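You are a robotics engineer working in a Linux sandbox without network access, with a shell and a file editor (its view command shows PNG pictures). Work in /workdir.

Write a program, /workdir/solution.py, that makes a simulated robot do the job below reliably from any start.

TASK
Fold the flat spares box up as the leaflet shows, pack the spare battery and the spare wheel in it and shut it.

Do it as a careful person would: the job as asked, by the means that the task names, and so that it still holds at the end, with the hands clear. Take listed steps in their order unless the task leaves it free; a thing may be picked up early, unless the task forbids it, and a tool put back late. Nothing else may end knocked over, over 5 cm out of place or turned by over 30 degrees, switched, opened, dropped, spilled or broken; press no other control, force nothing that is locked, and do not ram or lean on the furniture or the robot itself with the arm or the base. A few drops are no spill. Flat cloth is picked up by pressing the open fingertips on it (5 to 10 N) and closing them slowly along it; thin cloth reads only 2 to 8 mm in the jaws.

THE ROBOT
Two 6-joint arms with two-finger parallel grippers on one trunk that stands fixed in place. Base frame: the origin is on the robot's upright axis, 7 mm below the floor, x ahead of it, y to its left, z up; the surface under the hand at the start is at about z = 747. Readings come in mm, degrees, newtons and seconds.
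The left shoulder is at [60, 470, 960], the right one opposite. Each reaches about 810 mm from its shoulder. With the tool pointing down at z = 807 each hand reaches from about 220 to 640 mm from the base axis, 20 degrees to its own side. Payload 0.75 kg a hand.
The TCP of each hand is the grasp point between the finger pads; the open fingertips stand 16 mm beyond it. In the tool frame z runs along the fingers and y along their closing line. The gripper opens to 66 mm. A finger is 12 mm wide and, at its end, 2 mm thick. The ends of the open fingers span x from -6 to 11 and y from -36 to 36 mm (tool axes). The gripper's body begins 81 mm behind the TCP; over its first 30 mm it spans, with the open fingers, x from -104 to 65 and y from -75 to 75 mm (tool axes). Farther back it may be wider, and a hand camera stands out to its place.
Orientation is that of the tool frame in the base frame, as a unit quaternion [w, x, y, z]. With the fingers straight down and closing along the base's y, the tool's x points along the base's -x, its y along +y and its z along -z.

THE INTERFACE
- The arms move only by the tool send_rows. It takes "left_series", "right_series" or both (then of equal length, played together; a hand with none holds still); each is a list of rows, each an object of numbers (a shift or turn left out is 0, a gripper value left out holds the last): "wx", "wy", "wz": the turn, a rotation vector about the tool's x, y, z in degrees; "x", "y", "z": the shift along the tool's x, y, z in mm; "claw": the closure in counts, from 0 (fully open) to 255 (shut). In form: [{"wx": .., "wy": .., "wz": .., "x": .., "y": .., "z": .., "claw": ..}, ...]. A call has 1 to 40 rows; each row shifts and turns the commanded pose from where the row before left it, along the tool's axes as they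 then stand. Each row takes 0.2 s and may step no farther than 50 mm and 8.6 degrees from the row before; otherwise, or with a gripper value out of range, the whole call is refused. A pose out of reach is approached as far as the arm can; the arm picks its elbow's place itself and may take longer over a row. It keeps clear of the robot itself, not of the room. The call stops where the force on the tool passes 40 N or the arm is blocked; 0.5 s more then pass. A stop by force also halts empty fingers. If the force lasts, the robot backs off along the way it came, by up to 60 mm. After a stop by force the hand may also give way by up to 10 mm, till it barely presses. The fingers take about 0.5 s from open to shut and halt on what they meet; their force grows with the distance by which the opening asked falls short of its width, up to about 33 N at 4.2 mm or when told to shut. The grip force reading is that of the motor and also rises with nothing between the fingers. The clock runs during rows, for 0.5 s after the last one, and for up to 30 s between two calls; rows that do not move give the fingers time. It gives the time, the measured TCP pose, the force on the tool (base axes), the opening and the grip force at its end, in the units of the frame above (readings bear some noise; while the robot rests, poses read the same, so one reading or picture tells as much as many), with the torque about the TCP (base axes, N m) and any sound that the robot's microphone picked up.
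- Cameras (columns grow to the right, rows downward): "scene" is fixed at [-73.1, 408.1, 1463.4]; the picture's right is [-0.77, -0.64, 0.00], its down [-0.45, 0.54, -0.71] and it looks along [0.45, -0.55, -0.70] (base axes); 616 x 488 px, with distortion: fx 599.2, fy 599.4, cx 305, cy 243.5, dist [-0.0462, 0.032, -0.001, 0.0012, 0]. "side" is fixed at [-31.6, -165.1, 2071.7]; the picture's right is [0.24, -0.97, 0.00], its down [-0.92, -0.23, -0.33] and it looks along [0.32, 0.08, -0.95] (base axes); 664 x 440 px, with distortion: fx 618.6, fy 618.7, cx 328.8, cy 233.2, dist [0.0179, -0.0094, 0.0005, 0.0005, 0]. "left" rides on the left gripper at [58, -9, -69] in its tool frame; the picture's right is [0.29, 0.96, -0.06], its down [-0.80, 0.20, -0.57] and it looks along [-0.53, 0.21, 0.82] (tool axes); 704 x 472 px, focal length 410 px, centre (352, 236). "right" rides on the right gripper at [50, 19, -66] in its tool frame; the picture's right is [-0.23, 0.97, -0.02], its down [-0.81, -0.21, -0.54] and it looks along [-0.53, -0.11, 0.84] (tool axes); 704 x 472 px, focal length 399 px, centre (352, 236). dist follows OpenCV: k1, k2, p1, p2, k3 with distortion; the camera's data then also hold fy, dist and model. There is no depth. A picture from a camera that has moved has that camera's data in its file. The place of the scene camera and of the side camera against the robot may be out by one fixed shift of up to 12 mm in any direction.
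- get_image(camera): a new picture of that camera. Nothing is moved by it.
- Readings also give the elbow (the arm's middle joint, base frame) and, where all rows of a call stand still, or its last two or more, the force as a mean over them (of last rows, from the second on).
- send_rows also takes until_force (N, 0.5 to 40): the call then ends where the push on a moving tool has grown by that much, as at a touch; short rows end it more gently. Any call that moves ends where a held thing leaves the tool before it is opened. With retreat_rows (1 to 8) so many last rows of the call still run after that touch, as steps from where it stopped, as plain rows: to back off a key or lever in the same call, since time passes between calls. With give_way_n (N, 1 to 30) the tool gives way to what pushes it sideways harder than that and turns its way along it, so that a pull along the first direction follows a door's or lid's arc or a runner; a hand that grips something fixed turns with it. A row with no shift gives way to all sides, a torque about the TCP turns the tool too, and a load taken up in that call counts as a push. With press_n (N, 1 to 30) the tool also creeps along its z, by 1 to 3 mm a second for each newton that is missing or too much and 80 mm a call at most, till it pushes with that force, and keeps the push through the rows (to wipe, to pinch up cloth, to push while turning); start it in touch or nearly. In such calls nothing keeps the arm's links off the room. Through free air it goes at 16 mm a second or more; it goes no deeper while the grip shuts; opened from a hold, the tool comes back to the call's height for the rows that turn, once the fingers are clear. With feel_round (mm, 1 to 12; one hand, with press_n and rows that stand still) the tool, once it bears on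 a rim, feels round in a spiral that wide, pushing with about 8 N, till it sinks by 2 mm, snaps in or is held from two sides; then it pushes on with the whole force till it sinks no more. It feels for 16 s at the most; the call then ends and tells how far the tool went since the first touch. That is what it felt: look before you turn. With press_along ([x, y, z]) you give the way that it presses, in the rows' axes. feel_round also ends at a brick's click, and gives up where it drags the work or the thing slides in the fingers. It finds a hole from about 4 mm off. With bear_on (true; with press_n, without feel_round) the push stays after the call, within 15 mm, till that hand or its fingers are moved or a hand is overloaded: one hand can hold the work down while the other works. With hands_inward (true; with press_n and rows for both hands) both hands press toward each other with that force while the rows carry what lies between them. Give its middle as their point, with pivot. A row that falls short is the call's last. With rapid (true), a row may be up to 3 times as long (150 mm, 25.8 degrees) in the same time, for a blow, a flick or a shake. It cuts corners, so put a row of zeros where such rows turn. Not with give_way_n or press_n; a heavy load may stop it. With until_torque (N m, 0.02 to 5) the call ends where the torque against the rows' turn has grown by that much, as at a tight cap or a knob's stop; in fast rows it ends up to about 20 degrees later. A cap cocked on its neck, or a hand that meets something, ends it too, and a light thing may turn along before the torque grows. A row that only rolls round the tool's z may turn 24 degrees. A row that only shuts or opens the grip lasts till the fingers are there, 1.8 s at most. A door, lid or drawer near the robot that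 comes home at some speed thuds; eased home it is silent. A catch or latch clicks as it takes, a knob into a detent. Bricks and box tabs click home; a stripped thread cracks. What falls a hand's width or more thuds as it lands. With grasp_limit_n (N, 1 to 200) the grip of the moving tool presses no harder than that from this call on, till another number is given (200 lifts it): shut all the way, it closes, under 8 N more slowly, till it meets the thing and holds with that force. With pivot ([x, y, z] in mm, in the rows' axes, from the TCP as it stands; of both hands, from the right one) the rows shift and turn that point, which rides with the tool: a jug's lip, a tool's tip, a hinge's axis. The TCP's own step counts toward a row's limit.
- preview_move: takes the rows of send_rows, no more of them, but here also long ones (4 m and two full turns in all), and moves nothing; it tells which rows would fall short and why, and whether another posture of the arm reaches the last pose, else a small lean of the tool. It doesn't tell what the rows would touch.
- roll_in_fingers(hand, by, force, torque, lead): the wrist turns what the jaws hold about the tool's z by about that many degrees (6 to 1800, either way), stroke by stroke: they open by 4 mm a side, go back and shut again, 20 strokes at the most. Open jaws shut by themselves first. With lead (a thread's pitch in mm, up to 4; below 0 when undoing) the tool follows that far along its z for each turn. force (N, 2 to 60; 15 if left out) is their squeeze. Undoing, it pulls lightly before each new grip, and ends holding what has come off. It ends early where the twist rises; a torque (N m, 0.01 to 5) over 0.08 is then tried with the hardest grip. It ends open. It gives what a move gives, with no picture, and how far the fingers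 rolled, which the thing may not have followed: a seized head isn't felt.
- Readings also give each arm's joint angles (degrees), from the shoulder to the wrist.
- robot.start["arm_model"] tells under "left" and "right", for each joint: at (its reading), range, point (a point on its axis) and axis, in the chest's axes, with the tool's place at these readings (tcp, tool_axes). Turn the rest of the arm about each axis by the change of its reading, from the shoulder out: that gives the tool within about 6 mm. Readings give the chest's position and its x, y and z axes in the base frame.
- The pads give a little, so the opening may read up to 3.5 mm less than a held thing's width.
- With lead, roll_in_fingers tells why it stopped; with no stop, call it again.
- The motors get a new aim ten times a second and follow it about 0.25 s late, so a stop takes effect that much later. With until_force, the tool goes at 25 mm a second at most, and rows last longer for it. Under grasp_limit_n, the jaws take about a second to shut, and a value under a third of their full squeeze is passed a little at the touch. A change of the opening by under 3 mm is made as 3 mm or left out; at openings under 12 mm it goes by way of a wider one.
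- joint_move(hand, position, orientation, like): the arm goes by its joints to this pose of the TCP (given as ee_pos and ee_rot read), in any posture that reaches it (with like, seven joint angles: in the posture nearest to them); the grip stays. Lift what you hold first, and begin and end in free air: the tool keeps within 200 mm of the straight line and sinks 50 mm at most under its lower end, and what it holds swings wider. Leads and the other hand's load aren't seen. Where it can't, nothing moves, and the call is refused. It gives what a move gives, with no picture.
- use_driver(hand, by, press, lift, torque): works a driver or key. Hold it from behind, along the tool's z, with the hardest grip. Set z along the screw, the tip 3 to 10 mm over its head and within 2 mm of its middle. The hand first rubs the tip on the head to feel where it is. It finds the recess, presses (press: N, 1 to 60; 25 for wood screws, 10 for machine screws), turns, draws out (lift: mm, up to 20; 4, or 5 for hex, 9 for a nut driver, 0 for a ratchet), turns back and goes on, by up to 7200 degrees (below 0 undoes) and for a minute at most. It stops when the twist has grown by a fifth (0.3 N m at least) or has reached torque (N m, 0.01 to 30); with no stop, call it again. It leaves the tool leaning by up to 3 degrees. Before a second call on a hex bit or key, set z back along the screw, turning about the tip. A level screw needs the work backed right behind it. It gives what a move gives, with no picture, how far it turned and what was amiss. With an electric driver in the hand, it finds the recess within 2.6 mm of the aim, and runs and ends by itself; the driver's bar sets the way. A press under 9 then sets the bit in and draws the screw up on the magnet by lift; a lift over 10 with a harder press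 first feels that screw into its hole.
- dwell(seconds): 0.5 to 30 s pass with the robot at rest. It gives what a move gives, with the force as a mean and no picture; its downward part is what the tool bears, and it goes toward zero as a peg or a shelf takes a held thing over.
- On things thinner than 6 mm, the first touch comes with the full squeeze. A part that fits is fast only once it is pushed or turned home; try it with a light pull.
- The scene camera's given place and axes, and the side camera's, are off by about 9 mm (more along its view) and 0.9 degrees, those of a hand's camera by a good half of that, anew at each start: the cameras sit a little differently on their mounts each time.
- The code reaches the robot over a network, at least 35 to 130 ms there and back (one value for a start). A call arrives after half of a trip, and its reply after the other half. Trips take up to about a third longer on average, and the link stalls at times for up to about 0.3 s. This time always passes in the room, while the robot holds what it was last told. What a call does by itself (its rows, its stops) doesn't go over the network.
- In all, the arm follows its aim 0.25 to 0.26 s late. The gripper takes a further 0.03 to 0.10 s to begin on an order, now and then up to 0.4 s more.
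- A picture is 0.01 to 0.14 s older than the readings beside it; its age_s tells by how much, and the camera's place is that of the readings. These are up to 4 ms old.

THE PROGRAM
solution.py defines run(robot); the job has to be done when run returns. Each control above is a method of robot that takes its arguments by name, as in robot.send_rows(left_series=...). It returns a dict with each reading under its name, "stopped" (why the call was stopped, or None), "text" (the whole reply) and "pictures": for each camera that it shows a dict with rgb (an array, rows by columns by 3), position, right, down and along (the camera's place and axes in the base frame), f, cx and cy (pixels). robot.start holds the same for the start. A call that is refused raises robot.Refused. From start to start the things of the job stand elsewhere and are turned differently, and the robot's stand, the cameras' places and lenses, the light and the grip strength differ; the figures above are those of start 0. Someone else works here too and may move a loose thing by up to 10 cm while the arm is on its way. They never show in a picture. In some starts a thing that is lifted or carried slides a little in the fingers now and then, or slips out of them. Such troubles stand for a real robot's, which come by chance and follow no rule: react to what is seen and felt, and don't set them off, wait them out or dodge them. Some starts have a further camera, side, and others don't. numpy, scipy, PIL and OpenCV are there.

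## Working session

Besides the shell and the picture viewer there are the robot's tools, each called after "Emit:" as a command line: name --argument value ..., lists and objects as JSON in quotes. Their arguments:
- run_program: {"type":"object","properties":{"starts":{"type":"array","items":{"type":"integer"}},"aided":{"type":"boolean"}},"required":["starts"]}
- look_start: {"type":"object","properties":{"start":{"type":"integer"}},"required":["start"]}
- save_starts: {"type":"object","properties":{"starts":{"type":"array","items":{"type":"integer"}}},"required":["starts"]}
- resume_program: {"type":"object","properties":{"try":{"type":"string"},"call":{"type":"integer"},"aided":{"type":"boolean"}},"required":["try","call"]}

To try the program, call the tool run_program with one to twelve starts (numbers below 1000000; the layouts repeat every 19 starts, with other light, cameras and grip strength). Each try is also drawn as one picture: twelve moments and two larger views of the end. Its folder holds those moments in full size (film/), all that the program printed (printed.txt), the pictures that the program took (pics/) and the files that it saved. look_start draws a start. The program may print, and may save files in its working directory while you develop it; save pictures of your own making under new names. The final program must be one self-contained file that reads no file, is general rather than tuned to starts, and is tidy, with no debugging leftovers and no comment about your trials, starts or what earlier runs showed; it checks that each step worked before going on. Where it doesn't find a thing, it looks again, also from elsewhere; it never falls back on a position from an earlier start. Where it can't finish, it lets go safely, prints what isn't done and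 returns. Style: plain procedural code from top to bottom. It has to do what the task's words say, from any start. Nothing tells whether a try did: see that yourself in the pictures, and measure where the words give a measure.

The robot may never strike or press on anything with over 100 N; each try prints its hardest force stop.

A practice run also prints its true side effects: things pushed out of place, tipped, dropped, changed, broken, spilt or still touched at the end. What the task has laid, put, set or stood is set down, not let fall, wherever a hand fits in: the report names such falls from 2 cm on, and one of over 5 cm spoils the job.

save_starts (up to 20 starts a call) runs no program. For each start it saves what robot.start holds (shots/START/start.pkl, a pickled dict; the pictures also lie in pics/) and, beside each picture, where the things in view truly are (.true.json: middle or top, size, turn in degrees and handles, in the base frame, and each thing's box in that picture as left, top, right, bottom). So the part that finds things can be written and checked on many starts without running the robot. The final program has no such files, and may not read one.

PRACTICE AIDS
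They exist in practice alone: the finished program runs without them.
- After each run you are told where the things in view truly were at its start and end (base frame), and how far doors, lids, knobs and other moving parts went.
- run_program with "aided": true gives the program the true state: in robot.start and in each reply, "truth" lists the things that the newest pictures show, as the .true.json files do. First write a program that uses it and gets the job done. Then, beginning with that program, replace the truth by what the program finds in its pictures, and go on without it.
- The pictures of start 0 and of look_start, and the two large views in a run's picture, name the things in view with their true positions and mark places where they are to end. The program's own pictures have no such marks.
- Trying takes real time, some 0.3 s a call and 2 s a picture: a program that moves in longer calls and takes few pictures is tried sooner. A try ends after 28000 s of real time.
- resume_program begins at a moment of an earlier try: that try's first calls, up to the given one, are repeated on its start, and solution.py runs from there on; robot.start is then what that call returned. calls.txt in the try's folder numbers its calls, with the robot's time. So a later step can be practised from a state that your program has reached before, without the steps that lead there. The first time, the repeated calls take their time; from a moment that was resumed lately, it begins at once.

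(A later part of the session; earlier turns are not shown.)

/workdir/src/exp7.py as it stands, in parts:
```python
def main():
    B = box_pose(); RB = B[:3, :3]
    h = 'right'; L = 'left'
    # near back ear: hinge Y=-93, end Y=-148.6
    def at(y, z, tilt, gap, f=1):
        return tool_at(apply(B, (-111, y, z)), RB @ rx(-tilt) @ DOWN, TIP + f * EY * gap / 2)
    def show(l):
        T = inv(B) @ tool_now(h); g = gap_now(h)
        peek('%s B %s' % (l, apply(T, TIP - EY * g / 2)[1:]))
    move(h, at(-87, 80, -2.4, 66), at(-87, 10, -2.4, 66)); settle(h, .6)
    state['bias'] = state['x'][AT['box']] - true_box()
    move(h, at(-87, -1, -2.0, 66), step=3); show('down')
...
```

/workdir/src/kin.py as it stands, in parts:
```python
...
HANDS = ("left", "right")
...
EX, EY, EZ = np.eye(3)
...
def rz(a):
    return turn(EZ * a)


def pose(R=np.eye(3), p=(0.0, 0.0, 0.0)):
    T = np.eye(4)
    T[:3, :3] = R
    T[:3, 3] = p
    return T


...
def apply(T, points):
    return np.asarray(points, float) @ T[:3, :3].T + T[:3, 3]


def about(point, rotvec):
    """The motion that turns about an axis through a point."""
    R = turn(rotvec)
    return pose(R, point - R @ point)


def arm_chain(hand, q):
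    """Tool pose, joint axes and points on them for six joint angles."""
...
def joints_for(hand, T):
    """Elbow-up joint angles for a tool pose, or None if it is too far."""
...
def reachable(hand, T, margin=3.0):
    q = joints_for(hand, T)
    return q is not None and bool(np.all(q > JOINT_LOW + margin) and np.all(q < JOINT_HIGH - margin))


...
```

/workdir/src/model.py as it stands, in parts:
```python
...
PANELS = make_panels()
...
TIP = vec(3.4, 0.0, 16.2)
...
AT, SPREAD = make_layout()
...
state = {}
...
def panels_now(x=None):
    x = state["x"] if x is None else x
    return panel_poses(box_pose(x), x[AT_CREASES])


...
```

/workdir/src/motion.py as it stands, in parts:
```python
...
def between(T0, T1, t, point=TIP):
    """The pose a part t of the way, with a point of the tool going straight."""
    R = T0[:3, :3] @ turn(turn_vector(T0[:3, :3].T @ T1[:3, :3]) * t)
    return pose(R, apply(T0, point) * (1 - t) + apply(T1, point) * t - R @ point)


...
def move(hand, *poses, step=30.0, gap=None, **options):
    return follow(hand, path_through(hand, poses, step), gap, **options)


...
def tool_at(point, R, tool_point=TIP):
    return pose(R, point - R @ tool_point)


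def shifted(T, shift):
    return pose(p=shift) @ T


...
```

```bash
cd /workdir && cat src/motion.py src/vision.py src/work.py
```

```text
# ---------------------------------------------------------------- moving
# The joints stick and sag, so each aim is set beyond the wanted angle by the joint's dead band.

GIVE = vec(0.35, 0.22, 0.25, 0.5, 0.45, 0.5)


def gravity_load(hand, q):
    T, axes, points = arm_chain(hand, q)
    masses = ((1, 0.3 * points[1] + 0.7 * points[2]), (2, 0.45 * points[2] + 0.55 * points[3]),
              (5, apply(T, (-8, 0, -110))))
    return sum(0.00785 * (np.cross(p - points, -EZ) * axes).sum(1) * (np.arange(6) <= link) for link, p in masses)


def between(T0, T1, t, point=TIP):
    """The pose a part t of the way, with a point of the tool going straight."""
    R = T0[:3, :3] @ turn(turn_vector(T0[:3, :3].T @ T1[:3, :3]) * t)
    return pose(R, apply(T0, point) * (1 - t) + apply(T1, point) * t - R @ point)


def line(T0, T1, step):
    swing = np.linalg.norm(turn_vector(T0[:3, :3].T @ T1[:3, :3]))
    length = np.linalg.norm(apply(T1, TIP) - apply(T0, TIP))
    count = int(max(1, np.ceil(length / step), np.ceil(swing / min(6.0, step * 0.7))))
    return [between(T0, T1, (k + 1) / count) for k in range(count)]


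def aim_for(hand, q, push):
    arm = state[hand]
    T, axes, points = arm_chain(hand, q)
    load = gravity_load(hand, q)
    give = GIVE * (np.cross(apply(T, TIP) - points, push) * axes).sum(1) / 1000
    band = vec(0.14, 0.42, 0.28, 0.08, 0.16, 0.16) + vec(0, 0.09, 0.04, 0, 0, 0) * np.abs(load)
    band[:3] += arm["trim"][:3]
    return arm_chain(hand, q - state["x"][AT[hand + " joints"]] - (0.15 + arm["trim"][3]) * load + band * arm["way"] + give)[0]


def aims_for(hand, path, pushes, from_reading):
    """The poses to command so that the tool truly follows the path."""
    arm = state[hand]
    at = joints_for(hand, tool_now(hand) if from_reading else arm["want"])
    aims = []
    for T, push in zip(path, pushes):
        q = joints_for(hand, T)
        if q is None or at is None:
            raise RuntimeError("the %s hand cannot reach its work" % hand)
        moves = np.abs(q - at) > 0.04
        arm["way"] = np.where(moves, np.sign(q - at), arm["way"])
        at = np.where(moves, q, at)
        aims.append(aim_for(hand, q, push))
    return aims


def rows_to(hand, aim, gap):
    arm = state[hand]
    step = inv(arm["aim"]) @ aim
    count = int(max(np.linalg.norm(step[:3, 3]) / 48, np.linalg.norm(turn_vector(step[:3, :3])) / 8.4)) + 1
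    rows, start = [], arm["aim"]
    for k in range(count):
        T = between(start, aim, (k + 1) / count, np.zeros(3))
        step = inv(arm["aim"]) @ T
        values = [*step[:3, 3], *turn_vector(step[:3, :3]), np.clip(255 * (1 - gap / OPEN), 0, 255)]
        rows.append(dict(zip(("x", "y", "z", "wx", "wy", "wz", "claw"), map(float, values))))
        arm["aim"] = T
    return rows


def rows_for(hand, path, gap=None, push=(0, 0, 0), from_reading=False):
    """Rows that take a hand through true poses. gap and push (N at the fingertips) are one value or one for each pose."""
    arm = state[hand]
    gaps = np.broadcast_to(arm["gap"] if gap is None else gap, len(path))
    aims = aims_for(hand, path, np.broadcast_to(push, (len(path), 3)), from_reading)
    arm["want"], arm["gap"] = path[-1], float(gaps[-1])
    return [row for aim, g in zip(aims, gaps) for row in rows_to(hand, aim, g)]


def play(rows, **options):
    """Send the rows of one or both hands; tells whether they ran to their end."""
    count = max(map(len, rows.values()))
    rows = {hand + "_series": r + [{"claw": r[-1]["claw"]}] * (count - len(r)) for hand, r in rows.items()}
    for k in range(0, count, 40):
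        reply = state["reply"] = state["robot"].send_rows(**{key: r[k:k + 40] for key, r in rows.items()}, **options)
        astray = [hand for hand in HANDS if reply["stopped"] or hand + " hand out of reach" in reply["text"]]
        for hand in astray:
            state[hand].update(aim=read_pose(reply, hand), want=tool_now(hand))
            state[hand]["doubt"] += np.diag([8.0] * 3 + [1.0] * 3 + [0.0] * 4) ** 2
        if astray:
            return False
    return True


def follow(hand, path, gap=None, push=(0, 0, 0), from_reading=False, **options):
    return play({hand: rows_for(hand, path, gap, push, from_reading)}, **options)


def path_through(hand, poses, step):
    path = [state[hand]["want"]]
    for T in poses:
        path += line(path[-1], T, step)
    return path[1:]


def move(hand, *poses, step=30.0, gap=None, **options):
    return follow(hand, path_through(hand, poses, step), gap, **options)


def miss(hand):
    return apply(tool_now(hand), TIP) - apply(state[hand]["want"], TIP)


def learn(hand):
    """From where the hand came to rest in free air, correct what is known of its command, dead bands and sag."""
    arm, T = state[hand], tool_now(hand)
    q = joints_for(hand, arm["want"])
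    _, axes, points = arm_chain(hand, q)
    J = np.vstack([np.radians(np.cross(axes, T[:3, 3] - points)).T, axes.T])
    error = np.r_[T[:3, 3] - arm["want"][:3, 3], turn_vector(T[:3, :3] @ arm["want"][:3, :3].T)]
    H = np.c_[np.eye(6), -(J * arm["way"])[:, :3], J @ gravity_load(hand, q)]
    P = arm["doubt"] + np.diag([0.5] * 3 + [0.05] * 3 + [0.005, 0.02, 0.01, 0.002]) ** 2
    gain = P @ H.T @ np.linalg.inv(H @ P @ H.T + np.diag([0.7] * 3 + [0.2] * 3) ** 2)
    change = gain @ error
    arm["doubt"] = P - gain @ H @ P
    arm["aim"] = pose(turn(change[3:6]) @ arm["aim"][:3, :3], arm["aim"][:3, 3] + change[:3])
    arm["trim"] = np.clip(arm["trim"] + change[6:], [-0.1, -0.4, -0.3, -0.06], [0.15, 0.4, 0.3, 0.06])


def settle(hand, tolerance=1.0):
    """In free air, bring the hand closer to where it is wanted."""
    for _ in range(4):
        learn(hand)
        if np.abs(miss(hand)).max() < tolerance:
            break
        follow(hand, [state[hand]["want"]] * 2, from_reading=True)


def tool_at(point, R, tool_point=TIP):
    return pose(R, point - R @ tool_point)


def shifted(T, shift):
    return pose(p=shift) @ T


def rest_pose(hand):
    return pose(DOWN, (340, -MIRROR[hand] * 420, 1040))


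def begin(robot):
    start = robot.start
    state.update(robot=robot, reply=start, x=np.zeros(len(SPREAD)), P=np.diag(SPREAD ** 2),
                 fixed=[name for name in ("scene", "side") if name in start["pictures"]])
    state["x"][AT["box"][2]] = 742.0
    for hand in HANDS:
        T = read_pose(start, hand)
        state[hand] = dict(aim=pose(DOWN, T[:3, 3] + 6.5 * EZ), want=T, way=np.zeros(6), trim=np.zeros(4), gap=OPEN,
                           doubt=np.diag([2.0] * 3 + [0.2] * 3 + [0.03, 0.15, 0.08, 0.02]) ** 2,
                           mount=inv(T) @ given_camera(start["pictures"][hand]))


# ---------------------------------------------------------------- seeing

def given_camera(picture):
    u, _, v = np.linalg.svd(np.array([picture["right"], picture["down"], picture["along"]], float).T)
    return pose(u @ v, picture["position"])


def camera_mount(view, x):
    error = x[AT[view["name"]]]
    return pose(turn(error[:3]), error[3:]) @ view["mount"]


def camera_pose(view, x):
    name, shake = view["name"], x[AT["shake"]]
    if name not in HANDS:
        error = x[AT[name]]
        return view["given"] @ pose(turn(error[:3]), error[3:])
    tool = true_tool(name, view["given"] @ inv(view["mount"]), view["joints"], x)
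    return tool @ pose(turn(shake[:3]), shake[3:]) @ camera_mount(view, x)


def project(view, camera, points):
    p = (points - camera[:3, 3]) @ camera[:3, :3]
    depth = np.maximum(p[..., 2], 1.0)
    u, v = p[..., 0] / depth, p[..., 1] / depth
    if "dist" in view:
        k1, k2, p1, p2, k3 = view["dist"]
        r2 = np.minimum(u * u + v * v, 1.0)
        radial = 1 + r2 * (k1 + r2 * (k2 + r2 * k3))
        u, v = (u * radial + 2 * p1 * u * v + p2 * (r2 + 2 * u * u),
                v * radial + p1 * (r2 + 2 * v * v) + 2 * p2 * u * v)
    return np.stack([u * view["f"] + view["cx"] - 0.5, v * view.get("fy", view["f"]) + view["cy"] - 0.5], -1)


def sample(image, pixels):
    """The image at pixels given as a grid; 0 outside the picture."""
    return cv2.remap(image, np.clip(pixels, -9, 9999).astype(np.float32), None, cv2.INTER_LINEAR)


def finger_corners(gap, side, length=1.0):
    corners = np.vstack([FINGER[:4], FINGER[:4] + (FINGER[4:] - FINGER[:4]) * length])
    return (corners + EY * gap / 2) * (1, side, 1)


def table_grid(step):
    return np.stack(np.meshgrid(np.arange(40, 800, step), np.arange(-800, 600, step), [table_z()],
                                indexing="ij"), -1)[:, :, 0]


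def prepare(name, picture):
    """A picture with its colours set against the table's white and a mask of what the fingers leave free."""
    view = dict(picture, name=name, given=given_camera(picture))
    rgb = cv2.GaussianBlur(picture["rgb"].astype(np.float32), (0, 0), 0.7)
    free = np.zeros(rgb.shape[:2], np.uint8)
    free[4:-4, 4:-4] = 1
    if name in HANDS:
        view.update(mount=state[name]["mount"], joints=read_joints(name), gap=gap_now(name))
        for side in (-1, 1):
            outline = project(view, camera_mount(view, state["x"]), finger_corners(view["gap"], side, 1.9))
            cv2.fillConvexPoly(free, cv2.convexHull(outline.astype(np.int32)), 0)
        free = cv2.erode(free, np.ones((9, 9)))
    view["free"] = free.astype(np.float32)
    pixels = project(view, camera_pose(view, state["x"]), table_grid(6))
    colours = sample(rgb, pixels)[sample(view["free"], pixels) > 0.99]
    if len(colours) < 50:
        colours = rgb[free > 0]
    light = colours[colours.sum(1) > 0.5 * np.percentile(colours.sum(1), 90)]
    white = np.median(light[light[:, 2] >= np.percentile(light[:, 2], 93)], axis=0)
    view["colour"] = rgb / np.maximum(white, 1)
    red, green, blue = np.moveaxis(view["colour"], 2, 0)
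    view["yellow"] = (red + green) / 2 - blue
    view["light"] = view["colour"].max(2)
    tan = view["yellow"] / (view["light"] + 0.05)
    lit = (view["light"] > 0.3) * view["free"]
    view["card"] = np.clip((tan - 0.17) / 0.07, -1, 1) * lit * (green > 0.55 * red)
    return view


def take(name):
    return prepare(name, state["robot"].get_image(camera=name)["pictures"][name])


def strongest_step(image, pixels, normals, reach):
    """Along each normal, where the image falls most steeply, and by how much."""
    offsets = np.arange(-reach - 1, reach + 1.1, 0.5)
    profile = sample(image, pixels[:, None] + normals[:, None] * offsets[:, None])
    fall = profile[:, :-2] - profile[:, 2:]
    best = fall.argmax(1)
    k, rows = np.clip(best, 1, fall.shape[1] - 2), np.arange(len(fall))
    a, b, c = fall[rows, k - 1], fall[rows, k], fall[rows, k + 1]
    shift = offsets[k + 1] + 0.25 * np.clip((c - a) / (2 * b - a - c + 1e-6), -1, 1)
    return pixels + normals * shift[:, None], b * (best == k)


def improve(x, residuals, places, scale, noise):
    """A robust Gauss-Newton step on the residuals and the present estimate; gives the new mean and covariance."""
    r = residuals(x)
    J = np.zeros((len(r), len(x)))
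    for k in places:
        nudged = x.copy()
        nudged[k] += 0.02
        J[:, k] = (residuals(nudged) - r) / 0.02
    known = np.linalg.inv(state["P"])
    step = np.zeros(len(x))
    for _ in range(6):
        weights = 1 / (1 + ((r + J @ step) / scale) ** 2) / noise ** 2
        H = known + J.T @ (J * weights[:, None])
        step = -np.linalg.solve(H, known @ (x - state["x"]) + J.T @ (weights * r))
    return x + step, np.linalg.inv(H)


def fit_fingers(view):
    """Find how the hand camera sits from the outline of the fingertips."""
    x, places = state["x"].copy(), AT[view["name"]]
    dark = -np.log(view["light"] + 0.3)
    points, ahead = [], []
    for side in (-1, 1):
        corners = finger_corners(view["gap"], side)
        outline = project(view, camera_mount(view, x), corners).astype(np.float32)
        hull = cv2.convexHull(outline, returnPoints=False).ravel()
        for a, b in zip(hull, np.roll(hull, -1)):
            count = 0 if min(a, b) > 3 else int(min(20, np.linalg.norm(outline[a] - outline[b]) / 4))
            points += [corners[a] + (corners[b] - corners[a]) * (k + 0.5) / count for k in range(count)]
            ahead += [unit(corners[b] - corners[a])] * count
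    points, ahead = np.array(points), np.array(ahead)
    mount = camera_mount(view, x)
    along = project(view, mount, points + ahead) - project(view, mount, points)
    normals = along[:, ::-1] * (1, -1) / np.linalg.norm(along, axis=1)[:, None]
    spread = min(4.0, np.sqrt(np.diag(state["P"])[places[3:]]).max())
    shifts = np.stack(np.meshgrid(*[np.linspace(-3.5, 3.5, 21) * spread] * 3), -1).reshape(-1, 3)
    pixels = project(view, mount, points - shifts[:, None])
    limit = np.array(dark.shape[::-1]) - 1
    contrast = sample(dark, np.clip(pixels - 5 * normals, 0, limit)) - sample(dark, np.clip(pixels + 5 * normals, 0, limit))
    x[places[3:]] += shifts[np.minimum(contrast, 0.3).sum(1).argmax()]
    for reach in (10, 6, 3, 3):
        found, strength = strongest_step(dark, project(view, camera_mount(view, x), points), normals, reach)
        good = (strength > 0.04) & np.all((found > 3) & (found < limit - 3), axis=1)

        def residuals(y):
            return ((project(view, camera_mount(view, y), points) - found) * normals).sum(1)[good]

        x, P = improve(x, residuals, places, reach / 4, 2.0)
    quality = np.sum(np.abs(residuals(x)) < 1.2) / len(points)
    if quality > 0.6:
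        state.update(x=x, P=P)
    return quality


def edge_points(x, chosen, heights):
    T = np.array(list(panels_now(x).values()))[EDGE_PANEL[chosen]]
    points = np.einsum("nij,nj->ni", T[:, :3, :3], EDGE_POINT[chosen] + np.outer(heights, EZ)) + T[:, :3, 3]
    return points, np.einsum("nij,nj->ni", T[:, :3, :3], EDGE_NORMAL[chosen]), T[:, :3, 2]


def picture_normals(view, camera, points, outward, up):
    pixels = project(view, camera, points)
    along = project(view, camera, points + np.cross(outward, up)) - pixels
    normals = along[:, ::-1] * (1, -1) / (np.linalg.norm(along, axis=1)[:, None] + 1e-9)
    side = ((project(view, camera, points + outward) - pixels) * normals).sum(1)
    return pixels, normals * np.sign(side)[:, None]


def find_blank(views):
    """Search the whole table for the outline of the flat blank; gives how well it matches."""
    step = 5
    grid = table_grid(step)
    seen = sum(sample(v["card"], project(v, camera_pose(v, state["x"]), grid)) for v in views)
    seen = cv2.copyMakeBorder(np.clip(seen, -1, 1), 85, 85, 85, 85, cv2.BORDER_CONSTANT)
    best = (-np.inf,)
    for yaw in range(-180, 180, 3):
        shape = np.zeros((171, 171), np.float32)
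        for _, _, _, outline in PANELS.values():
            corners = outline @ rz(yaw)[:2, :2].T / step + 85
            cv2.fillPoly(shape, [np.round(corners[:, ::-1]).astype(np.int32)], 1)
        match = cv2.matchTemplate(seen, 2 * shape - cv2.dilate(shape, np.ones((11, 11))), cv2.TM_CCORR)
        cell = np.unravel_index(match.argmax(), match.shape)
        best = max(best, (match.max() / shape.sum(), *grid[cell], yaw))
    expect("box", best[1:], [30, 30, 0, 8])
    return best[0]


def fit_flat(view, shift, swing):
    x = state["x"].copy()
    camera = camera_pose(view, x)
    chosen = np.flatnonzero(EDGE_CUT)
    heights = np.full(len(chosen), CARD)
    points, outward, up = edge_points(x, chosen[::2], heights[::2])
    shifts = np.stack(np.meshgrid(*[np.arange(-shift, shift + 1, 3.0)] * 2, [0.0]), -1).reshape(-1, 1, 3)
    best = (-np.inf,)
    for yaw in np.arange(-swing, swing + 0.1, 1.5):
        T = about(box_pose(x)[:3, 3], EZ * yaw)
        on, off = (sample(view["card"], project(view, camera, apply(T, points + d * outward) + shifts)) for d in (-5, 5))
        score = np.minimum(on, -off).clip(0).sum(1) + np.minimum(on, 0).sum(1)
        best = max(best, (score.max(), *shifts[score.argmax(), 0], yaw))
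    x[AT["box"]] += best[1:]
    name = view["name"]
    places = np.concatenate([AT[n] for n in ["box", name] + ([name + " joints", "shake"] if name in HANDS else [])])
    for reach in (12, 8, 5, 3, 2) if name in HANDS else (5, 3, 2):
        pixels, normals = picture_normals(view, camera_pose(view, x), *edge_points(x, chosen, heights))
        found, strength = strongest_step(view["yellow"], pixels, normals, reach)
        shown = sample(view["free"], pixels[None])[0] > 0.99
        good = shown & (strength > 0.03)

        def residuals(y):
            pixels = project(view, camera_pose(view, y), edge_points(y, chosen[good], heights[good])[0])
            return ((pixels - found[good]) * normals[good]).sum(1)

        x, P = improve(x, residuals, places, reach / 4, 1.0)
    hits = np.sum(np.abs(residuals(x)) < 0.8)
    print("fit", name, hits, shown.sum(), np.round(best[1:], 1), x[AT["box"]].round(1), x[AT["shake"]].round(2))
    if hits > max(40, 0.3 * shown.sum()):
        shake = AT["shake"]
        x[shake], P[shake], P[:, shake] = 0, 0, 0
        P[shake, shake] = SPREAD[shake] ** 2
        state.update(x=x, P=P)
        return True
    return False


# ---------------------------------------------------------------- the work

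def leaning(hand, lean, yaw=0.0):
    """Fingers down, the tool leaning toward its own shoulder; at yaw 90 they close along x."""
    s = MIRROR[hand]
    return rx(s * lean) @ rz(s * yaw) @ DOWN


def crease_frame(name, along=0.0):
    """On a crease: x toward the parent panel, z out of its inner face."""
    parent, point, out, _ = PANELS[name]
    side = np.cross(EZ, -out)
    return panels_now()[parent] @ pose(np.c_[-out, side, EZ], point + np.abs(side) * along)


def pad_pose(hand, C, u, w, tilt, lean, gap=OPEN):
    """The tip of the outer finger at (u, w) in a crease's frame, with the tool tilted inward."""
    flip = np.sign(C[1, 1]) * MIRROR[hand]
    R = ry(tilt) @ rx(lean * flip) @ rz(90 * flip) @ DOWN
    return C @ tool_at(vec(u, 0, w), R, TIP + EY * flip * gap / 2 + EX * 5 * np.clip(-R[2, 0] * 20, -1, 1))


def slide_blank(goal):
    start = box_pose()
    grips = {}
    for hand, places in (("left", [(0, 170), (-70, 170), (-116, 130)]), ("right", [(0, -180), (60, -120), (60, -50)])):
        R = leaning(hand, 20, 90)
        grips[hand] = next([tool_at(apply(between(start, goal, t, np.zeros(3)), (*p, CARD)), R, TIP + 5 * EX) for t in np.linspace(0, 1, 30)]
                           for p in places if reachable(hand, tool_at(apply(start, (*p, 0)), R), 3))
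    for hand, path in grips.items():
        move(hand, shifted(path[0], EZ * 80), gap=0)
        move(hand, shifted(path[0], EZ * 10), step=15)
        settle(hand)
        move(hand, path[0], step=3)
        follow(hand, path[:1], push=-EZ * 8)
    play({hand: rows_for(hand, path, push=-EZ * 8) for hand, path in grips.items()})
    play({hand: rows_for(hand, line(path[-1], shifted(path[-1], EZ * 80), 15)) for hand, path in grips.items()})


def carry(hand, start, goal):
    move(hand, shifted(start, EZ * 80), gap=OPEN)
    move(hand, shifted(start, EZ * 25), step=15)
    settle(hand)
    move(hand, start, step=6)
    follow(hand, [start] * 6, 0, grasp_limit_n=15)
    print('grip', gap_now(hand), state['reply'][hand + '_grasp_force'])
    move(hand, shifted(start, EZ * 80), shifted(goal, EZ * 80), shifted(goal, EZ * 15), step=20)
    settle(hand)
    move(hand, goal, step=4)
    follow(hand, [goal] * 3, OPEN, grasp_limit_n=200)
    move(hand, shifted(goal, EZ * 80), step=15)
```

```bash
cd /workdir && cat src/dev.py src/cal.py src/exp18.py src/exp19.py src/exp21.py
```

```text
# ---- development harness
import pickle, base64, traceback, zlib
np.set_printoptions(suppress=True, linewidth=200, precision=1)
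LOG = []; MOVES = []
class Spy:
    def __init__(s, robot, n=0):
        s.r, s.n, s.start, s.Refused, s.truth = robot, n, robot.start, robot.Refused, {t['name']: t for t in robot.start.get('truth', [])}
    def __getattr__(s, name):
        def call(**a):
            s.n += 1
            r = getattr(s.r, name)(**a)
            if 'truth' in r: s.truth = {t['name']: t for t in r['truth']}
            if name == 'get_image':
                LOG.append(dict(n=s.n, name=a['camera'], pic=r['pictures'][a['camera']], truth=s.truth, state=snapshot()))
            if name == 'send_rows':
                MOVES.extend((h, state[h]['aim'], state[h]['want'], read_pose(r, h), np.delete(r[h + '_joint angles'], 2), r[h + '_force'], r[h + '_torque'], s.n) for h in HANDS if h + '_series' in a and len(a[h + '_series']) < 40)
            for l in r['text'].split('\n'):
                if name != 'get_image' and not l.startswith(('left_', 'right_', 'left joints', 'right joints', 'chest', 'time_s', 'truth', 'stops so far')) and name != 'preview_move': print('   #%d' % s.n, l[:90])
            return r
        return call
def snapshot():
    return pickle.dumps({k: v for k, v in state.items() if k != 'robot' and k != 'reply'} | {'reply': {k: v for k, v in state['reply'].items() if k not in ('pictures', 'truth')}})
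def mark(name):
    print('MARK', name, state['robot'].n, 't', state['reply']['time_s'])
    open('mark_%s.pkl' % name, 'wb').write(pickle.dumps((state['robot'].n, snapshot())))
TRUE = {'front wall': 'front', 'wall top': 'rim', 'inner wall': 'inner', 'back wall': 'back', 'lid': 'lid', 'lid flap': 'flap'}
for a_, b_ in (('right', 'near'), ('left', 'far')):
    TRUE.update({a_ + ' side': b_ + ' side', a_ + ' front ear': b_ + ' front ear', a_ + ' back ear': b_ + ' back ear', a_ + ' lid wing': b_ + ' wing'})
def truth_text(T):
    b = T.get('flat spares box', {})
    return 'box %s %s tilt %s ' % (b.get('centre'), (b.get('yaw', 0)) % 360 - 180, b.get('tilt')) + ', '.join('%s %.1f' % (TRUE[k[16:]], t['now']) for k, t in T.items() if k[16:] in TRUE and abs(t['now']) > 1.2)
def peek(label='', hand=None, cam=None):
    if cam: state['robot'].get_image(camera=cam)
    print('  T#%d' % state['robot'].n, label, truth_text(state['robot'].truth), *(('| miss', miss(hand), 'F', state['reply'][hand + '_force'], 'gap', gap_now(hand), state['reply'][hand + '_grasp_force']) if hand else ()))
def run(robot):
    import sys, io
    out = sys.stdout; sys.stdout = open('out.txt', 'w')
    try:
        if RESUME:
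            n, s = pickle.loads(zlib.decompress(base64.b64decode(RESUME)))
            state.update(pickle.loads(s)); state['robot'] = Spy(robot, n)
        else:
            begin(Spy(robot))
        main()
    except Exception:
        traceback.print_exc(file=sys.stdout)
    sys.stdout.close(); sys.stdout = out
    pickle.dump(LOG, open('log.pkl', 'wb')); pickle.dump(MOVES, open('moves.pkl', 'wb'))
def true_box():
    T = state['robot'].truth
    P, Q = [(0, 0)], [T['flat spares box']['centre'][:2]] if 'flat spares box' in T else []
    if not Q: P = []
    for k, n in (('right side', 'near side'), ('left side', 'far side'), ('front wall', 'front'), ('back wall', 'back')):
        if 'flat spares box ' + k in T: P.append(PANELS[n][1][:2]); Q.append(T['flat spares box ' + k]['pivot'][:2])
    P, Q = np.array(P, float), np.array(Q, float)
    p, q = (P - P.mean(0)) @ (1, 1j), (Q - Q.mean(0)) @ (1, 1j)
    yaw = np.degrees(np.angle((q * p.conj()).sum()))
    return vec(*(Q.mean(0) - rz(yaw)[:2, :2] @ P.mean(0)), 0, yaw)
def sync():
    state['x'][AT['box']] = true_box() + state['bias']
def true_angle(name):
    for k, t in state['robot'].truth.items():
        if TRUE.get(k[16:]) == name: return t['now']

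def view_pose(hand, target, R, distance):
    mount = state[hand]["mount"]
    return pose(R, target - R @ (mount[:3, 3] + unit(mount[:3, 2] - 0.15 * mount[:3, 1]) * distance))
def calibrate():
    S = state['robot'].start
    views = [prepare(n, S['pictures'][n]) for n in state['fixed']]
    print('blank', find_blank(views), state['x'][AT['box']])
    for h in HANDS: print('fingers', fit_fingers(prepare(h, S['pictures'][h])), state['x'][AT[h]])
    for v in views: fit_flat(v, 30, 4.5)
    for h, o in (('right', 'left'), ('left', 'right')):
        move(o, rest_pose(o)); settle(o)
        s = MIRROR[h]
        for k, (lean, pitch, yaw, dist) in enumerate(((15, 20, 0, 330), (25, 0, 80, 300), (35, 10, 0, 240), (20, -25, -150, 280), (0, 0, -80, 300))):
            target = apply(box_pose(), (0, -20 if h == 'right' else 90, 0))
            T = view_pose(h, target, rx(s * lean) @ ry(pitch) @ rz(-s * yaw) @ DOWN, dist)
            while not reachable(h, T, 5): T[:3, 3] -= 10 * s * EY
            move(h, T); m = miss(h); settle(h); print('miss', m, miss(h), state[h]['trim'].round(2).tolist())
            v = take(h); fit_fingers(v); fit_flat(v, 45 if k < 2 else 15, 7.5 if k < 2 else 3)
        print(h, state['x'][AT[h + ' joints']].round(2).tolist(), state['x'][AT[h]].round(2).tolist())
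    move('left', rest_pose('left'))
    for n in state['fixed']: fit_flat(take(n), 3, 0)
    move('right', tool_at(apply(box_pose(), (-100, -30, 120)), rz(90) @ DOWN))
    mark('cal')
def jaw(C, p, tilt, flip, gap, finger, lean=0):
    R = ry(tilt) @ rx(lean * flip) @ rz(90 * flip) @ DOWN
    return C @ tool_at(np.asarray(p, float), R, TIP + EY * finger * flip * gap / 2)
def facing(C, way): return -np.sign(C[:3, 1] @ way)
def tsync():
    sync()
    for n in CREASES:
        a = true_angle(n)
        if a is not None: state['x'][AT[n]] = a
def look(): state['robot'].get_image(camera='scene'); tsync()
def show(h, name, flip, l):
    tsync(); C = crease_frame(name); T = inv(C) @ tool_now(h); g = gap_now(h)
    b = state['robot'].truth.get('flat spares box', {})
    print('#%d' % state['robot'].n, l, 'ang', true_angle(name), 'A', apply(T, TIP - EY * flip * g / 2)[::2], 'B', apply(T, TIP + EY * flip * g / 2)[::2], 'g', g, state['reply'][h + '_grasp_force'], (np.array(state['reply'][h + '_force']) @ C[:3, :3]).round(), true_box()[[0, 1, 3]], b.get('tilt'))
def arrive(h, T, gap, up=60, low=8):
    move(h, shifted(T, EZ * up), gap=gap); move(h, shifted(T, EZ * low), step=15); settle(h, .7); move(h, T, step=3)
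def pinch_ear(h, side):
    name = side + ' back ear'; look()
    out = box_pose()[:3, :3] @ PANELS[side + ' side'][2]
    C = crease_frame(name, -5 * PANELS[side + ' side'][2][0]); flip = facing(C, out)
    P = lambda t, g: jaw(C, (6.5, 0, 1.5), t, flip, g, -1)
    arrive(h, P(-2.6, 66), 66); follow(h, [P(-2.6, 66)], push=-EZ * 10); show(h, name, flip, 'down')
    follow(h, [P(-2.6, 64)] + [P(-2.6, 62)] * 4, 50, -EZ * 10, grasp_limit_n=6); show(h, name, flip, 'shut')
    for ts in np.linspace(0, 52, 15).reshape(3, 5):
        follow(h, [P(t, 60.5) for t in ts], 50, -EZ * 10); show(h, name, flip, 'tilt %d' % ts[-1])
    follow(h, [P(52, 66)] * 2, 66, grasp_limit_n=200)
    move(h, shifted(P(52, 66), EZ * 15), shifted(P(0, 66), EZ * 60), step=12); show(h, name, flip, 'off')
def tilt_by_ear(h, side):
    name = side + ' side'; look()
    e = angle(side + ' back ear')
    C = crease_frame(name, -93 - 28 * cos(e)); flip = facing(C, -EY)
    P = lambda t, z=0: jaw(C @ pose(ry(t)), (-24.6, 0, 3.5 + z), 0, flip, 0, 0)
    arrive(h, P(0), 60); show(h, name, flip, 'down')
    follow(h, [P(0)] * 5, 0, grasp_limit_n=22); show(h, name, flip, 'shut')
    for ts in np.linspace(0, 56, 17)[1:].reshape(4, 4):
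        follow(h, [P(t) for t in ts], 0, -EZ * 3); show(h, name, flip, 'tilt %d ear %s' % (ts[-1], true_angle(side + ' back ear')))
    follow(h, [P(t) for t in (50, 44, 38, 32)], 0); show(h, name, flip, 'back')
    follow(h, [P(32, 2), P(32, 5), P(32, 8)], 56, grasp_limit_n=200)
    move(h, P(32, 40), P(0, 70), step=12); show(h, name, flip, 'off ear %s' % true_angle(side + ' back ear'))
def fork(h, name, W, along, top=50):
    look(); th0 = angle(name)
    C = crease_frame(name, along); flip = facing(C, -EY)
    d = min(21, W * sin(th0) - 2); t0 = -12
    def gap(f): return d * cos(f) / sin(f) + 3 / sin(f) - 0.1 * d
    def P(th, t, g, out=0): return jaw(C, ry(th) @ vec(-W, 0, -1.5) + ry(t) @ vec(0.1 * d - out, 0, -d), t, flip, g, 1)
    g0 = gap(th0 - t0)
    arrive(h, P(th0, t0, g0 + 16, 8), g0 + 16); show(h, name, flip, 'down d %.0f' % d)
    follow(h, [P(th0, t0, g0 + 2, 1)] * 2, g0 + 2); show(h, name, flip, 'near')
    for ks in np.linspace(0, 1, 25)[1:].reshape(6, 4):
        ts = t0 + (top - t0) * np.minimum(ks * 1.3, 1); fs = np.interp(ks, [0, 0.3, 1], [th0 - t0, th0 - t0, 82])
        follow(h, [P(f + t, t, gap(f)) for f, t in zip(fs, ts)], np.maximum(gap(fs) - 8 - 6 * ks, 0), -EZ * 3); show(h, name, flip, 'fork %d' % (fs[-1] + ts[-1]))
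    Q = lambda th, t, g: jaw(C, ry(th) @ vec(d - W, 0, -1.5), t, flip, g, 1)
    follow(h, [Q(134, top, 3)] * 2, 0, -EZ * 16); show(h, name, flip, 'push')
    for steps in (((136, 48, 12), (138, 44, 16)), ((141, 38, 20), (144, 32, 24), (147, 26, 28)), ((151, 20, 34), (156, 14, 34), (162, 8, 34)), ((168, 3, 34), (173, 0, 34), (178, 0, 34))):
        follow(h, [Q(*s) for s in steps], [s[2] for s in steps], -EZ * 18); show(h, name, flip, 'over %d' % steps[-1][0])
    follow(h, [Q(th, 0, 50) for th in (165, 150, 135, 120, 105, 90, 80)], 50); move(h, shifted(state[h]['want'], EZ * 60)); show(h, name, flip, 'off')
def main():
    if FROM == 'cal':
        state['robot'].get_image(camera='scene'); state['bias'] = state['x'][AT['box']] - true_box()
    h = 'right'
    for side in ('far', 'near'):
        if FROM == 'cal':
            pinch_ear(h, side); tilt_by_ear(h, side)
    if FROM == 'cal': mark('raised')
    for side in ('far', 'near'):
        if angle(side + ' side') > 15: fork(h, side + ' side', 48, 0)
    peek('end', cam='scene'); mark('sides')
def jaw(C, p, tilt, flip, gap, finger, lean=0):
    R = ry(tilt) @ rx(lean * flip) @ rz(90 * flip) @ DOWN
    return C @ tool_at(np.asarray(p, float), R, TIP + EY * finger * flip * gap / 2)
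def facing(C, way): return -np.sign(C[:3, 1] @ way)
def tsync():
    sync()
    for n in CREASES:
        a = true_angle(n)
        if a is not None: state['x'][AT[n]] = a
def look(): state['robot'].get_image(camera='scene'); tsync()
def show(h, name, flip, l):
    tsync(); C = crease_frame(name); T = inv(C) @ tool_now(h); g = gap_now(h)
    b = state['robot'].truth.get('flat spares box', {})
    print('#%d' % state['robot'].n, l, 'ang', true_angle(name), 'A', apply(T, TIP - EY * flip * g / 2)[::2], 'B', apply(T, TIP + EY * flip * g / 2)[::2], 'g', g, state['reply'][h + '_grasp_force'], (np.array(state['reply'][h + '_force']) @ C[:3, :3]).round(), true_box()[[0, 1, 3]], b.get('tilt'))
def arrive(h, T, gap, up=60, low=8):
    move(h, shifted(T, EZ * up), gap=gap); move(h, shifted(T, EZ * low), step=15); settle(h, .7); move(h, T, step=3)
def pinch_ear(h, side):
    name = side + ' back ear'; look()
    out = box_pose()[:3, :3] @ PANELS[side + ' side'][2]
    C = crease_frame(name, -5 * PANELS[side + ' side'][2][0]); flip = facing(C, out)
    P = lambda t, g: jaw(C, (6.5, 0, 1.5), t, flip, g, -1)
    arrive(h, P(-2.6, 66), 66); follow(h, [P(-2.6, 66)], push=-EZ * 10); show(h, name, flip, 'down')
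    follow(h, [P(-2.6, 64)] + [P(-2.6, 62)] * 4, 50, -EZ * 10, grasp_limit_n=6); show(h, name, flip, 'shut')
    for ts in np.linspace(0, 52, 15).reshape(3, 5):
        follow(h, [P(t, 60.5) for t in ts], 50, -EZ * 10); show(h, name, flip, 'tilt %d' % ts[-1])
    follow(h, [P(52, 66)] * 2, 66, grasp_limit_n=200)
    move(h, shifted(P(52, 66), EZ * 15), shifted(P(0, 66), EZ * 60), step=12); show(h, name, flip, 'off')
def tilt_by_ear(h, side):
    name = side + ' side'; look()
    e = angle(side + ' back ear')
    C = crease_frame(name, -93 - 28 * cos(e)); flip = facing(C, -EY)
    P = lambda t, z=0: jaw(C @ pose(ry(t)), (-24.6, 0, 3.5 + z), 0, flip, 0, 0)
    arrive(h, P(0), 60); show(h, name, flip, 'down')
    follow(h, [P(0)] * 5, 0, grasp_limit_n=22); show(h, name, flip, 'shut')
    for ts in np.linspace(0, 56, 17)[1:].reshape(4, 4):
        follow(h, [P(t) for t in ts], 0, -EZ * 3); show(h, name, flip, 'tilt %d ear %s' % (ts[-1], true_angle(side + ' back ear')))
    follow(h, [P(t) for t in (50, 44, 38, 32)], 0); show(h, name, flip, 'back')
    follow(h, [P(32, 2), P(32, 5), P(32, 8)], 56, grasp_limit_n=200)
    move(h, P(32, 40), P(0, 70), step=12); show(h, name, flip, 'off ear %s' % true_angle(side + ' back ear'))
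def fork(h, name, W, along, top=48, t0=-8):
    look(); th0 = angle(name)
    C = crease_frame(name, along); flip = facing(C, -EY)
    d = min(21, W * sin(th0) - 1)
    def gap(f): return d * cos(f) / sin(f) + 3 / sin(f) - 0.1 * d
    def P(th, t, g, out=0): return jaw(C, ry(th) @ vec(-W, 0, -1.5) + ry(t) @ vec(0.1 * d - out, 0, -d), t, flip, g, 1)
    f0 = th0 - t0; g0 = gap(f0)
    arrive(h, P(th0, t0, g0 + 14, 7), g0 + 14); show(h, name, flip, 'down d %.0f' % d)
    follow(h, [P(th0, t0, g0)] * 3, 0, grasp_limit_n=9); show(h, name, flip, 'shut')
    for ks, n in zip(np.linspace(0, 1, 17)[1:].reshape(4, 4), (9, 12, 20, 28)):
        ts = t0 + (top - t0) * np.minimum(ks * 1.3, 1); fs = np.interp(ks, [0, 0.3, 1], [f0, f0 + 6, 84])
        follow(h, [P(f + t, t, gap(f)) for f, t in zip(fs, ts)], 0, -EZ * 3, grasp_limit_n=n); show(h, name, flip, 'fork %d' % (fs[-1] + ts[-1]))
    follow(h, [P(t + 88, t, 3) for t in np.arange(top, -1, -8)], 0); show(h, name, flip, 'back')
    follow(h, [P(88, 0, 3)] * 2, 40, grasp_limit_n=200); move(h, shifted(state[h]['want'], EZ * 50)); show(h, name, flip, 'off')
def overfold(h, name, W, along, top=52, D=14, last=8):
    look(); th0 = angle(name)
    C = crease_frame(name, along); flip = facing(C, -EY)
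    a = min(W - 5, 58 - W * cos(th0))
    P = lambda t, g: jaw(C, (a, 0, 1.5 + 1.5 * sin(t)), t, flip, g, -1)
    def gap(th, t): return a * cos(t) + W * cos(th - t) + 1.5 - 0.1 * (W * sin(th - t) - a * sin(t))
    arrive(h, P(0, 66), 66, 70); follow(h, [P(0, 66)], push=-EZ * D); show(h, name, flip, 'down a %.0f' % a)
    follow(h, [P(0, gap(th0, 0))] * 2, gap(th0, 0), -EZ * D); show(h, name, flip, 'near')
    for ks in np.linspace(0, 1, 13)[1:].reshape(4, 3):
        ths, ts = th0 + (top + 83 - th0) * ks, top * ks
        follow(h, [P(t, gap(th, t)) for th, t in zip(ths, ts)], gap(ths, ts) - 3, -EZ * D); show(h, name, flip, 'tilt %d' % ths[-1])
    for g in (22, 16, last):
        follow(h, [P(top, g + 3), P(top, g)], max(g - 6, 0), -EZ * D); show(h, name, flip, 'close %d' % g)
    follow(h, [P(top, g) for g in (20, 35, 50, 66, 66)], (20, 35, 50, 66, 66), -EZ * D * .7); show(h, name, flip, 'open')
    move(h, shifted(P(top, 66), EZ * 20), shifted(P(0, 66), EZ * 70), step=15); show(h, name, flip, 'off')
def main():
    h = 'right'
    for side in ('near', 'far'):
        fork(h, side + ' side', 48, 0); overfold(h, side + ' side', 48, 0)
    peek('end', cam='scene'); mark('sides')
def jaw(C, p, tilt, flip, gap=0, finger=0, lean=0):
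    R = ry(tilt) @ rx(lean * flip) @ rz(90 * flip) @ DOWN
    return C @ tool_at(np.asarray(p, float), R, TIP + EY * finger * flip * gap / 2)
def facing(C, way): return -np.sign(C[:3, 1] @ way)
def tsync():
    sync()
    for n in CREASES:
        a = true_angle(n)
        if a is not None: state['x'][AT[n]] = a
def look():
    for c in state['fixed'][::-1][:1]: state['robot'].get_image(camera=c); tsync()
def show(l, *names):
    b = state['robot'].truth.get('flat spares box', {}); r = state['reply']
    print('#%d' % state['robot'].n, l, [true_angle(n) for n in names], true_box()[[0, 1, 3]], b.get('tilt'), *['| %s g%.0f/%.0f F%s m%s' % (h[0], gap_now(h), r[h + '_grasp_force'], np.round(r[h + '_force']).astype(int), miss(h).round().astype(int)) for h in HANDS])
def arrive(h, T, gap, up=60, low=8):
    move(h, shifted(T, EZ * up), gap=gap); move(h, shifted(T, EZ * low), step=15); settle(h, .7); move(h, T, step=4)
def wait(s): state['reply'] = state['robot'].dwell(seconds=s)
def hold(h, p, n=14, lean=20, yaw=-90):
    R = box_pose()[:3, :3] @ leaning(h, lean, yaw)
    T = tool_at(apply(box_pose(), (*p, CARD)), R, TIP + 5 * EX * np.clip(-R[2, 0] * 20, -1, 1))
    arrive(h, T, 0, 80); follow(h, [T] * 2, push=-EZ * n)
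def rise(h, up=80): move(h, shifted(state[h]['want'], EZ * up), step=15)
def let_go(h, up=60, gap=40):
    follow(h, [state[h]['want']] * 2, gap); rise(h, up)
def grip_wall(h, name, along, r=18, lean=0, camera=None):
    C = crease_frame(name, along); camera = -MIRROR[h] * EY if camera is None else camera
    T = jaw(C, (0, 0, r), 0, facing(C, camera), lean=lean)
    arrive(h, T, 40, 70, 38); follow(h, [T] * 3, 0)
def swing(h, point, axis, angles, **o):
    T = state[h]['want']
    return follow(h, [about(point, axis * a) @ T for a in angles], **o)
def drag(h, x, y, yaw):
    B = box_pose(); T = inv(B) @ state[h]['want']; G = pose(rz(yaw), (x, y, table_z()))
    follow(h, [between(B, G, t, np.zeros(3)) @ T for t in np.linspace(0, 1, 16)[1:]]); state['x'][AT['box']] = x, y, table_z(), yaw
def ear_in(h, name, top=140):
    look()
    C = crease_frame(name); s = np.sign(PANELS[name][1][0])
    up = C[:3, 1] * np.sign(C[2, 1]); out = C[:3, :3] @ ry(angle(name)) @ -EX
    R = np.c_[out, np.cross(-up, out), -up]
    T = tool_at(C[:3, 3] + out * 31 + up * 1, R)
    arrive(h, T, 36, 60, 28); follow(h, [T] * 3, 0); show('grip', name)
    swing(h, C[:3, 3], C[:3, 1], np.linspace(0, top - angle(name), 20)[1:]); wait(5); show('in', name)
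    swing(h, C[:3, 3], C[:3, 1], np.linspace(0, 85 - top, 8)[1:]); let_go(h, gap=30); show('off', name)
def tip(h, name, top):
    C = crease_frame(name)
    for k in range(3): swing(h, C[:3, 3], -C[:3, 1], np.linspace(0, top / 3, 5)[1:]); show('tip', name)
    wait(8); swing(h, C[:3, 3], C[:3, 1], np.linspace(0, top * .4, 5)[1:]); show('back', name)
    rise(HANDS[h == 'left'])
    swing(h, C[:3, 3], C[:3, 1], np.linspace(0, top * .6, 7)[1:]); let_go(h); show('off', name)
def roll_front(h='left'):
    look(); C = crease_frame('front'); flip = facing(C, -EX); th0 = angle('front'); N = ('front', 'rim', 'inner')
    P = lambda p, t, g=0: jaw(C, p, t, flip, g, -1)
    arrive(h, P((-125, 0, 3), -40), 0, 60)
    move(h, P(ry(th0) @ vec(-85, 0, -14), -40), step=8); show('under', *N)
    for ths in np.linspace(th0, 90, 13)[1:].reshape(2, 6):
        follow(h, [P(ry(th) @ vec(-88, 0, -12), np.interp(th, [th0, 90], [-40, -25])) for th in ths]); show('up %d' % ths[-1], *N)
    H = vec(0, 0, 48)
    for ss in np.linspace(0, 96, 17)[1:].reshape(4, 4):
        follow(h, [P(H + ry(s) @ vec(-3, 0, 42), -25) for s in ss]); show('over %d' % ss[-1], *N)
    follow(h, [P(H + ry(96) @ vec(-3, 0, 42), -25, g) for g in (15, 30, 45, 55)], (15, 30, 45, 55)); show('open', *N)
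    for s, t in ((110, -25), (125, -25), (140, -20), (155, -12), (168, -5), (178, 0)):
        p = vec(6.7, 0, 48) + ry(s) @ vec(-1.5, 0, 36); g = (p[0] + 1.5) / cos(t)
        move(h, P(p, t, g), gap=g, step=5); show('down %d' % s, *N)
    follow(h, [state[h]['want']] * 4, 0); show('squeeze', *N)
    state['robot'].get_image(camera='right')
    let_go(h); show('off', *N)
def main():
    if FROM == 'sides':
        state['robot'].get_image(camera='scene'); T = dict(state['robot'].truth)
        for name, x in (('spare wheel', 330), ('spare battery', 440)):
            t = T[name]
            R = rz((t['yaw'] + 90) % 180 - 90 if 'batt' in name else 0) @ DOWN
            carry('left', tool_at(vec(*t['centre'][:2], table_z() + 4), R), tool_at(vec(x, 280, table_z() + 4), DOWN))
        look(); grip_wall('right', 'near side', -40); drag('right', 360, -20, 0); let_go('right'); look()
        hold('right', (0, -60), 10)
        ear_in('left', 'near front ear'); ear_in('left', 'far front ear'); rise('right')
        look(); mark('ears')
    if FROM in ('sides', 'ears'):
        grip_wall('right', 'near side', -65, lean=10); hold('left', (0, 115), 12, 30, 90); tip('right', 'front', 28)
        look(); mark('tipped')
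    hold('right', (0, -50), 18); roll_front(); rise('right'); peek('end', cam='scene'); mark('front')
```

```bash
cd /workdir && ls runs | tail -3 && cat runs/038*/out.txt | tail -40 && ls runs/038*/ runs/038*/film
```

```text
036_start10
037_start10
038_start10
grip 51.5 12.2
grip 33.5 12.4
   #230 right hand out of reach, approached as far as the arm can: row 24 (row 24: joint 6 at its 
   #231 right hand out of reach, approached as far as the arm can: row 1 (row 1: joint 6 at its en
   #232 right hand out of reach, approached as far as the arm can: row 5 (row 5: joint 6 at its en
   #233 right hand out of reach, approached as far as the arm can: row 1 (row 1: joint 6 at its en
#241 grip [-1.6] [359.6 -17.6  -0.3] 0 | l g2/21 F[-1  4  6] m[-1  0  0] | r g0/16 F[-5 -8  2] m[0 0 0]
#243 in [136.7] [353.6 -24.6  -3.7] 0 | l g2/21 F[-4  8  4] m[-1  0  0] | r g0/16 F[-5 -8  2] m[0 0 0]
#246 off [79.6] [354.6 -24.4  -4. ] 0 | l g30/0 F[ 0  0 -6] m[1 0 0] | r g0/16 F[-5 -9  3] m[0 0 0]
#253 grip [-1.0] [354.4 -24.4  -4. ] 0 | l g2/21 F[-17  14   2] m[ 0  0 -4] | r g0/16 F[-5 -8  2] m[0 0 0]
Traceback (most recent call last):
  File "solution.py", line 738, in run
    main()
    ~~~~^^
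  File "solution.py", line 857, in main
    ear_in('left', 'near front ear'); ear_in('left', 'far front ear'); rise('right')
                                      ~~~~~~^^^^^^^^^^^^^^^^^^^^^^^^^
  File "solution.py", line 823, in ear_in
    swing(h, C[:3, 3], C[:3, 1], np.linspace(0, top - angle(name), 20)[1:]); wait(5); show('in', name)
    ~~~~~^^^^^^^^^^^^^^^^^^^^^^^^^^^^^^^^^^^^^^^^^^^^^^^^^^^^^^^^^^^^^^^^^^
  File "solution.py", line 812, in swing
    return follow(h, [about(point, axis * a) @ T for a in angles], **o)
  File "solution.py", line 356, in follow
    return play({hand: rows_for(hand, path, gap, push, from_reading)}, **options)
                       ~~~~~~~~^^^^^^^^^^^^^^^^^^^^^^^^^^^^^^^^^^^^^
  File "solution.py", line 335, in rows_for
    aims = aims_for(hand, path, np.broadcast_to(push, (len(path), 3)), from_reading)
  File "solution.py", line 309, in aims_for
    raise RuntimeError("the %s hand cannot reach its work" % hand)
RuntimeError: the left hand cannot reach its work
runs/038_start10/:
calls.txt
film
film.png
log.pkl
moves.pkl
out.txt
pics
printed.txt
solution.py

runs/038_start10/film:
00_162s.png
01_182s.png
02_193s.png
03_214s.png
04_263s.png
05_314s.png
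06_331s.png
07_403s.png
08_403s.png
09_447s.png
10_474s.png
11_515s.png
```

View /workdir/start0/pics/000_scene.png

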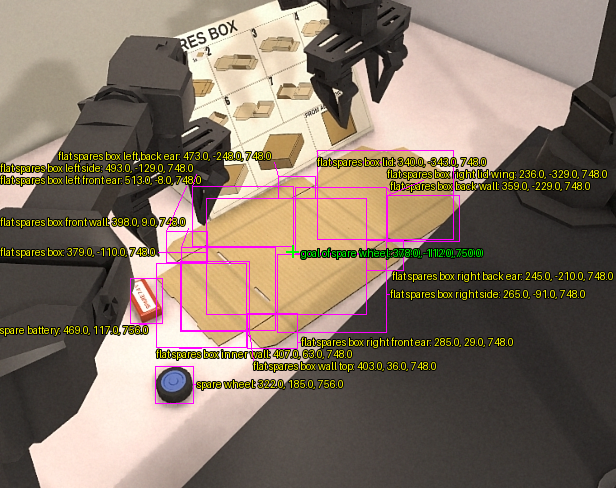

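```bash
cd /workdir && cat lib.py && python3 - <<'E'
import re
s=open('src/motion.py').read()
if 'def travel' not in s:
    s=s.replace('''def miss(hand):''','''def travel(hand, goal, gap=None):
    """Go straight to a pose through free air, turning the way that the joints allow."""
    start = state[hand]["want"]
    q0, q1 = joints_for(hand, start), joints_for(hand, goal)
    if q0 is None or q1 is None:
        raise RuntimeError("the %s hand cannot reach its work" % hand)
    stops = [tool_at(apply(between(start, goal, t), TIP), arm_chain(hand, q0 + (q1 - q0) * t)[0][:3, :3]) for t in (0.33, 0.67)]
    return move(hand, *stops, goal, gap=gap)


def miss(hand):''')
    open('src/motion.py','w').write(s)
E
cat > reach1.py <<'E'
from lib import *
state['x']=np.zeros(len(SPREAD))
def setbox(x,y,yaw=0,**ang):
    state['x'][AT['box']]=x,y,742,yaw
    for k,v in ang.items(): state['x'][AT[k.replace('_',' ')]]=v
def crease_frame(name, along=0.0):
    parent, point, out, _ = PANELS[name]
    side = np.cross(EZ, -out)
    return panels_now()[parent] @ pose(np.c_[-out, side, EZ], point + np.abs(side) * along)
def ear_ok(h,name,sg):
    C = crease_frame(name)
    up = C[:3, 1] * np.sign(C[2, 1]); out = C[:3, :3] @ -EX
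    R = np.c_[out, np.cross(-up, out), -up]@rz(0 if sg>0 else 180)
    T = tool_at(C[:3, 3] + out * 31 + up * 1, R)
    return all(reachable(h,shifted(about(C[:3,3],C[:3,1]*a)@T,EZ*dz)) for a in range(0,141,10) for dz in ((0,60) if a in(0,80) else (0,)))
for name in ('near front ear','far front ear','near back ear','far back ear'):
  for h in HANDS:
    for sg in (1,-1):
      o=[]
      for x in (320,340,360,380):
        ys=[y for y in range(-300,300,10) if (setbox(x,y,near_side=80,far_side=80) or ear_ok(h,name,sg))]
        o.append((x,ys[0],ys[-1]) if ys else None)
      print(name,h,sg,o)
E
python3 reach1.py
```

```text
import pickle,numpy as np,cv2,sys,glob,json
exec(''.join(open(f'/workdir/src/{p}.py').read() for p in ['kin','model','motion','vision','work']))
np.set_printoptions(suppress=True,linewidth=200,precision=1)
near front ear left 1 [(320, -180, 280), (340, -170, 260), (360, -160, 230), (380, -160, 200)]
near front ear left -1 [(320, -170, 290), (340, -160, 290), (360, -160, 290), (380, -150, 290)]
near front ear right 1 [None, None, None, None]
near front ear right -1 [(320, -300, -20), (340, -300, -30), (360, -300, -30), (380, -300, -40)]
far front ear left 1 [(320, -60, 290), (340, -40, 290), (360, -30, 290), (380, 0, 290)]
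far front ear left -1 [None, None, None, None]
far front ear right 1 [(320, -300, -150), (340, -300, -170), (360, -300, -190), (380, -300, -210)]
far front ear right -1 [None, None, None, None]
near back ear left 1 [None, None, None, None]
near back ear left -1 [(320, 20, 290), (340, 30, 290), (360, 30, 290), (380, 40, 290)]
near back ear right 1 [(320, -280, 180), (340, -260, 170), (360, -230, 160), (380, -200, 160)]
near back ear right -1 [(320, -300, 170), (340, -300, 160), (360, -300, 160), (380, -300, 150)]
far back ear left 1 [(320, 150, 290), (340, 170, 290), (360, 190, 290), (380, 210, 290)]
far back ear left -1 [None, None, None, None]
far back ear right 1 [(320, -300, 60), (340, -300, 40), (360, -300, 30), (380, -300, 0)]
far back ear right -1 [None, None, None, None]
```

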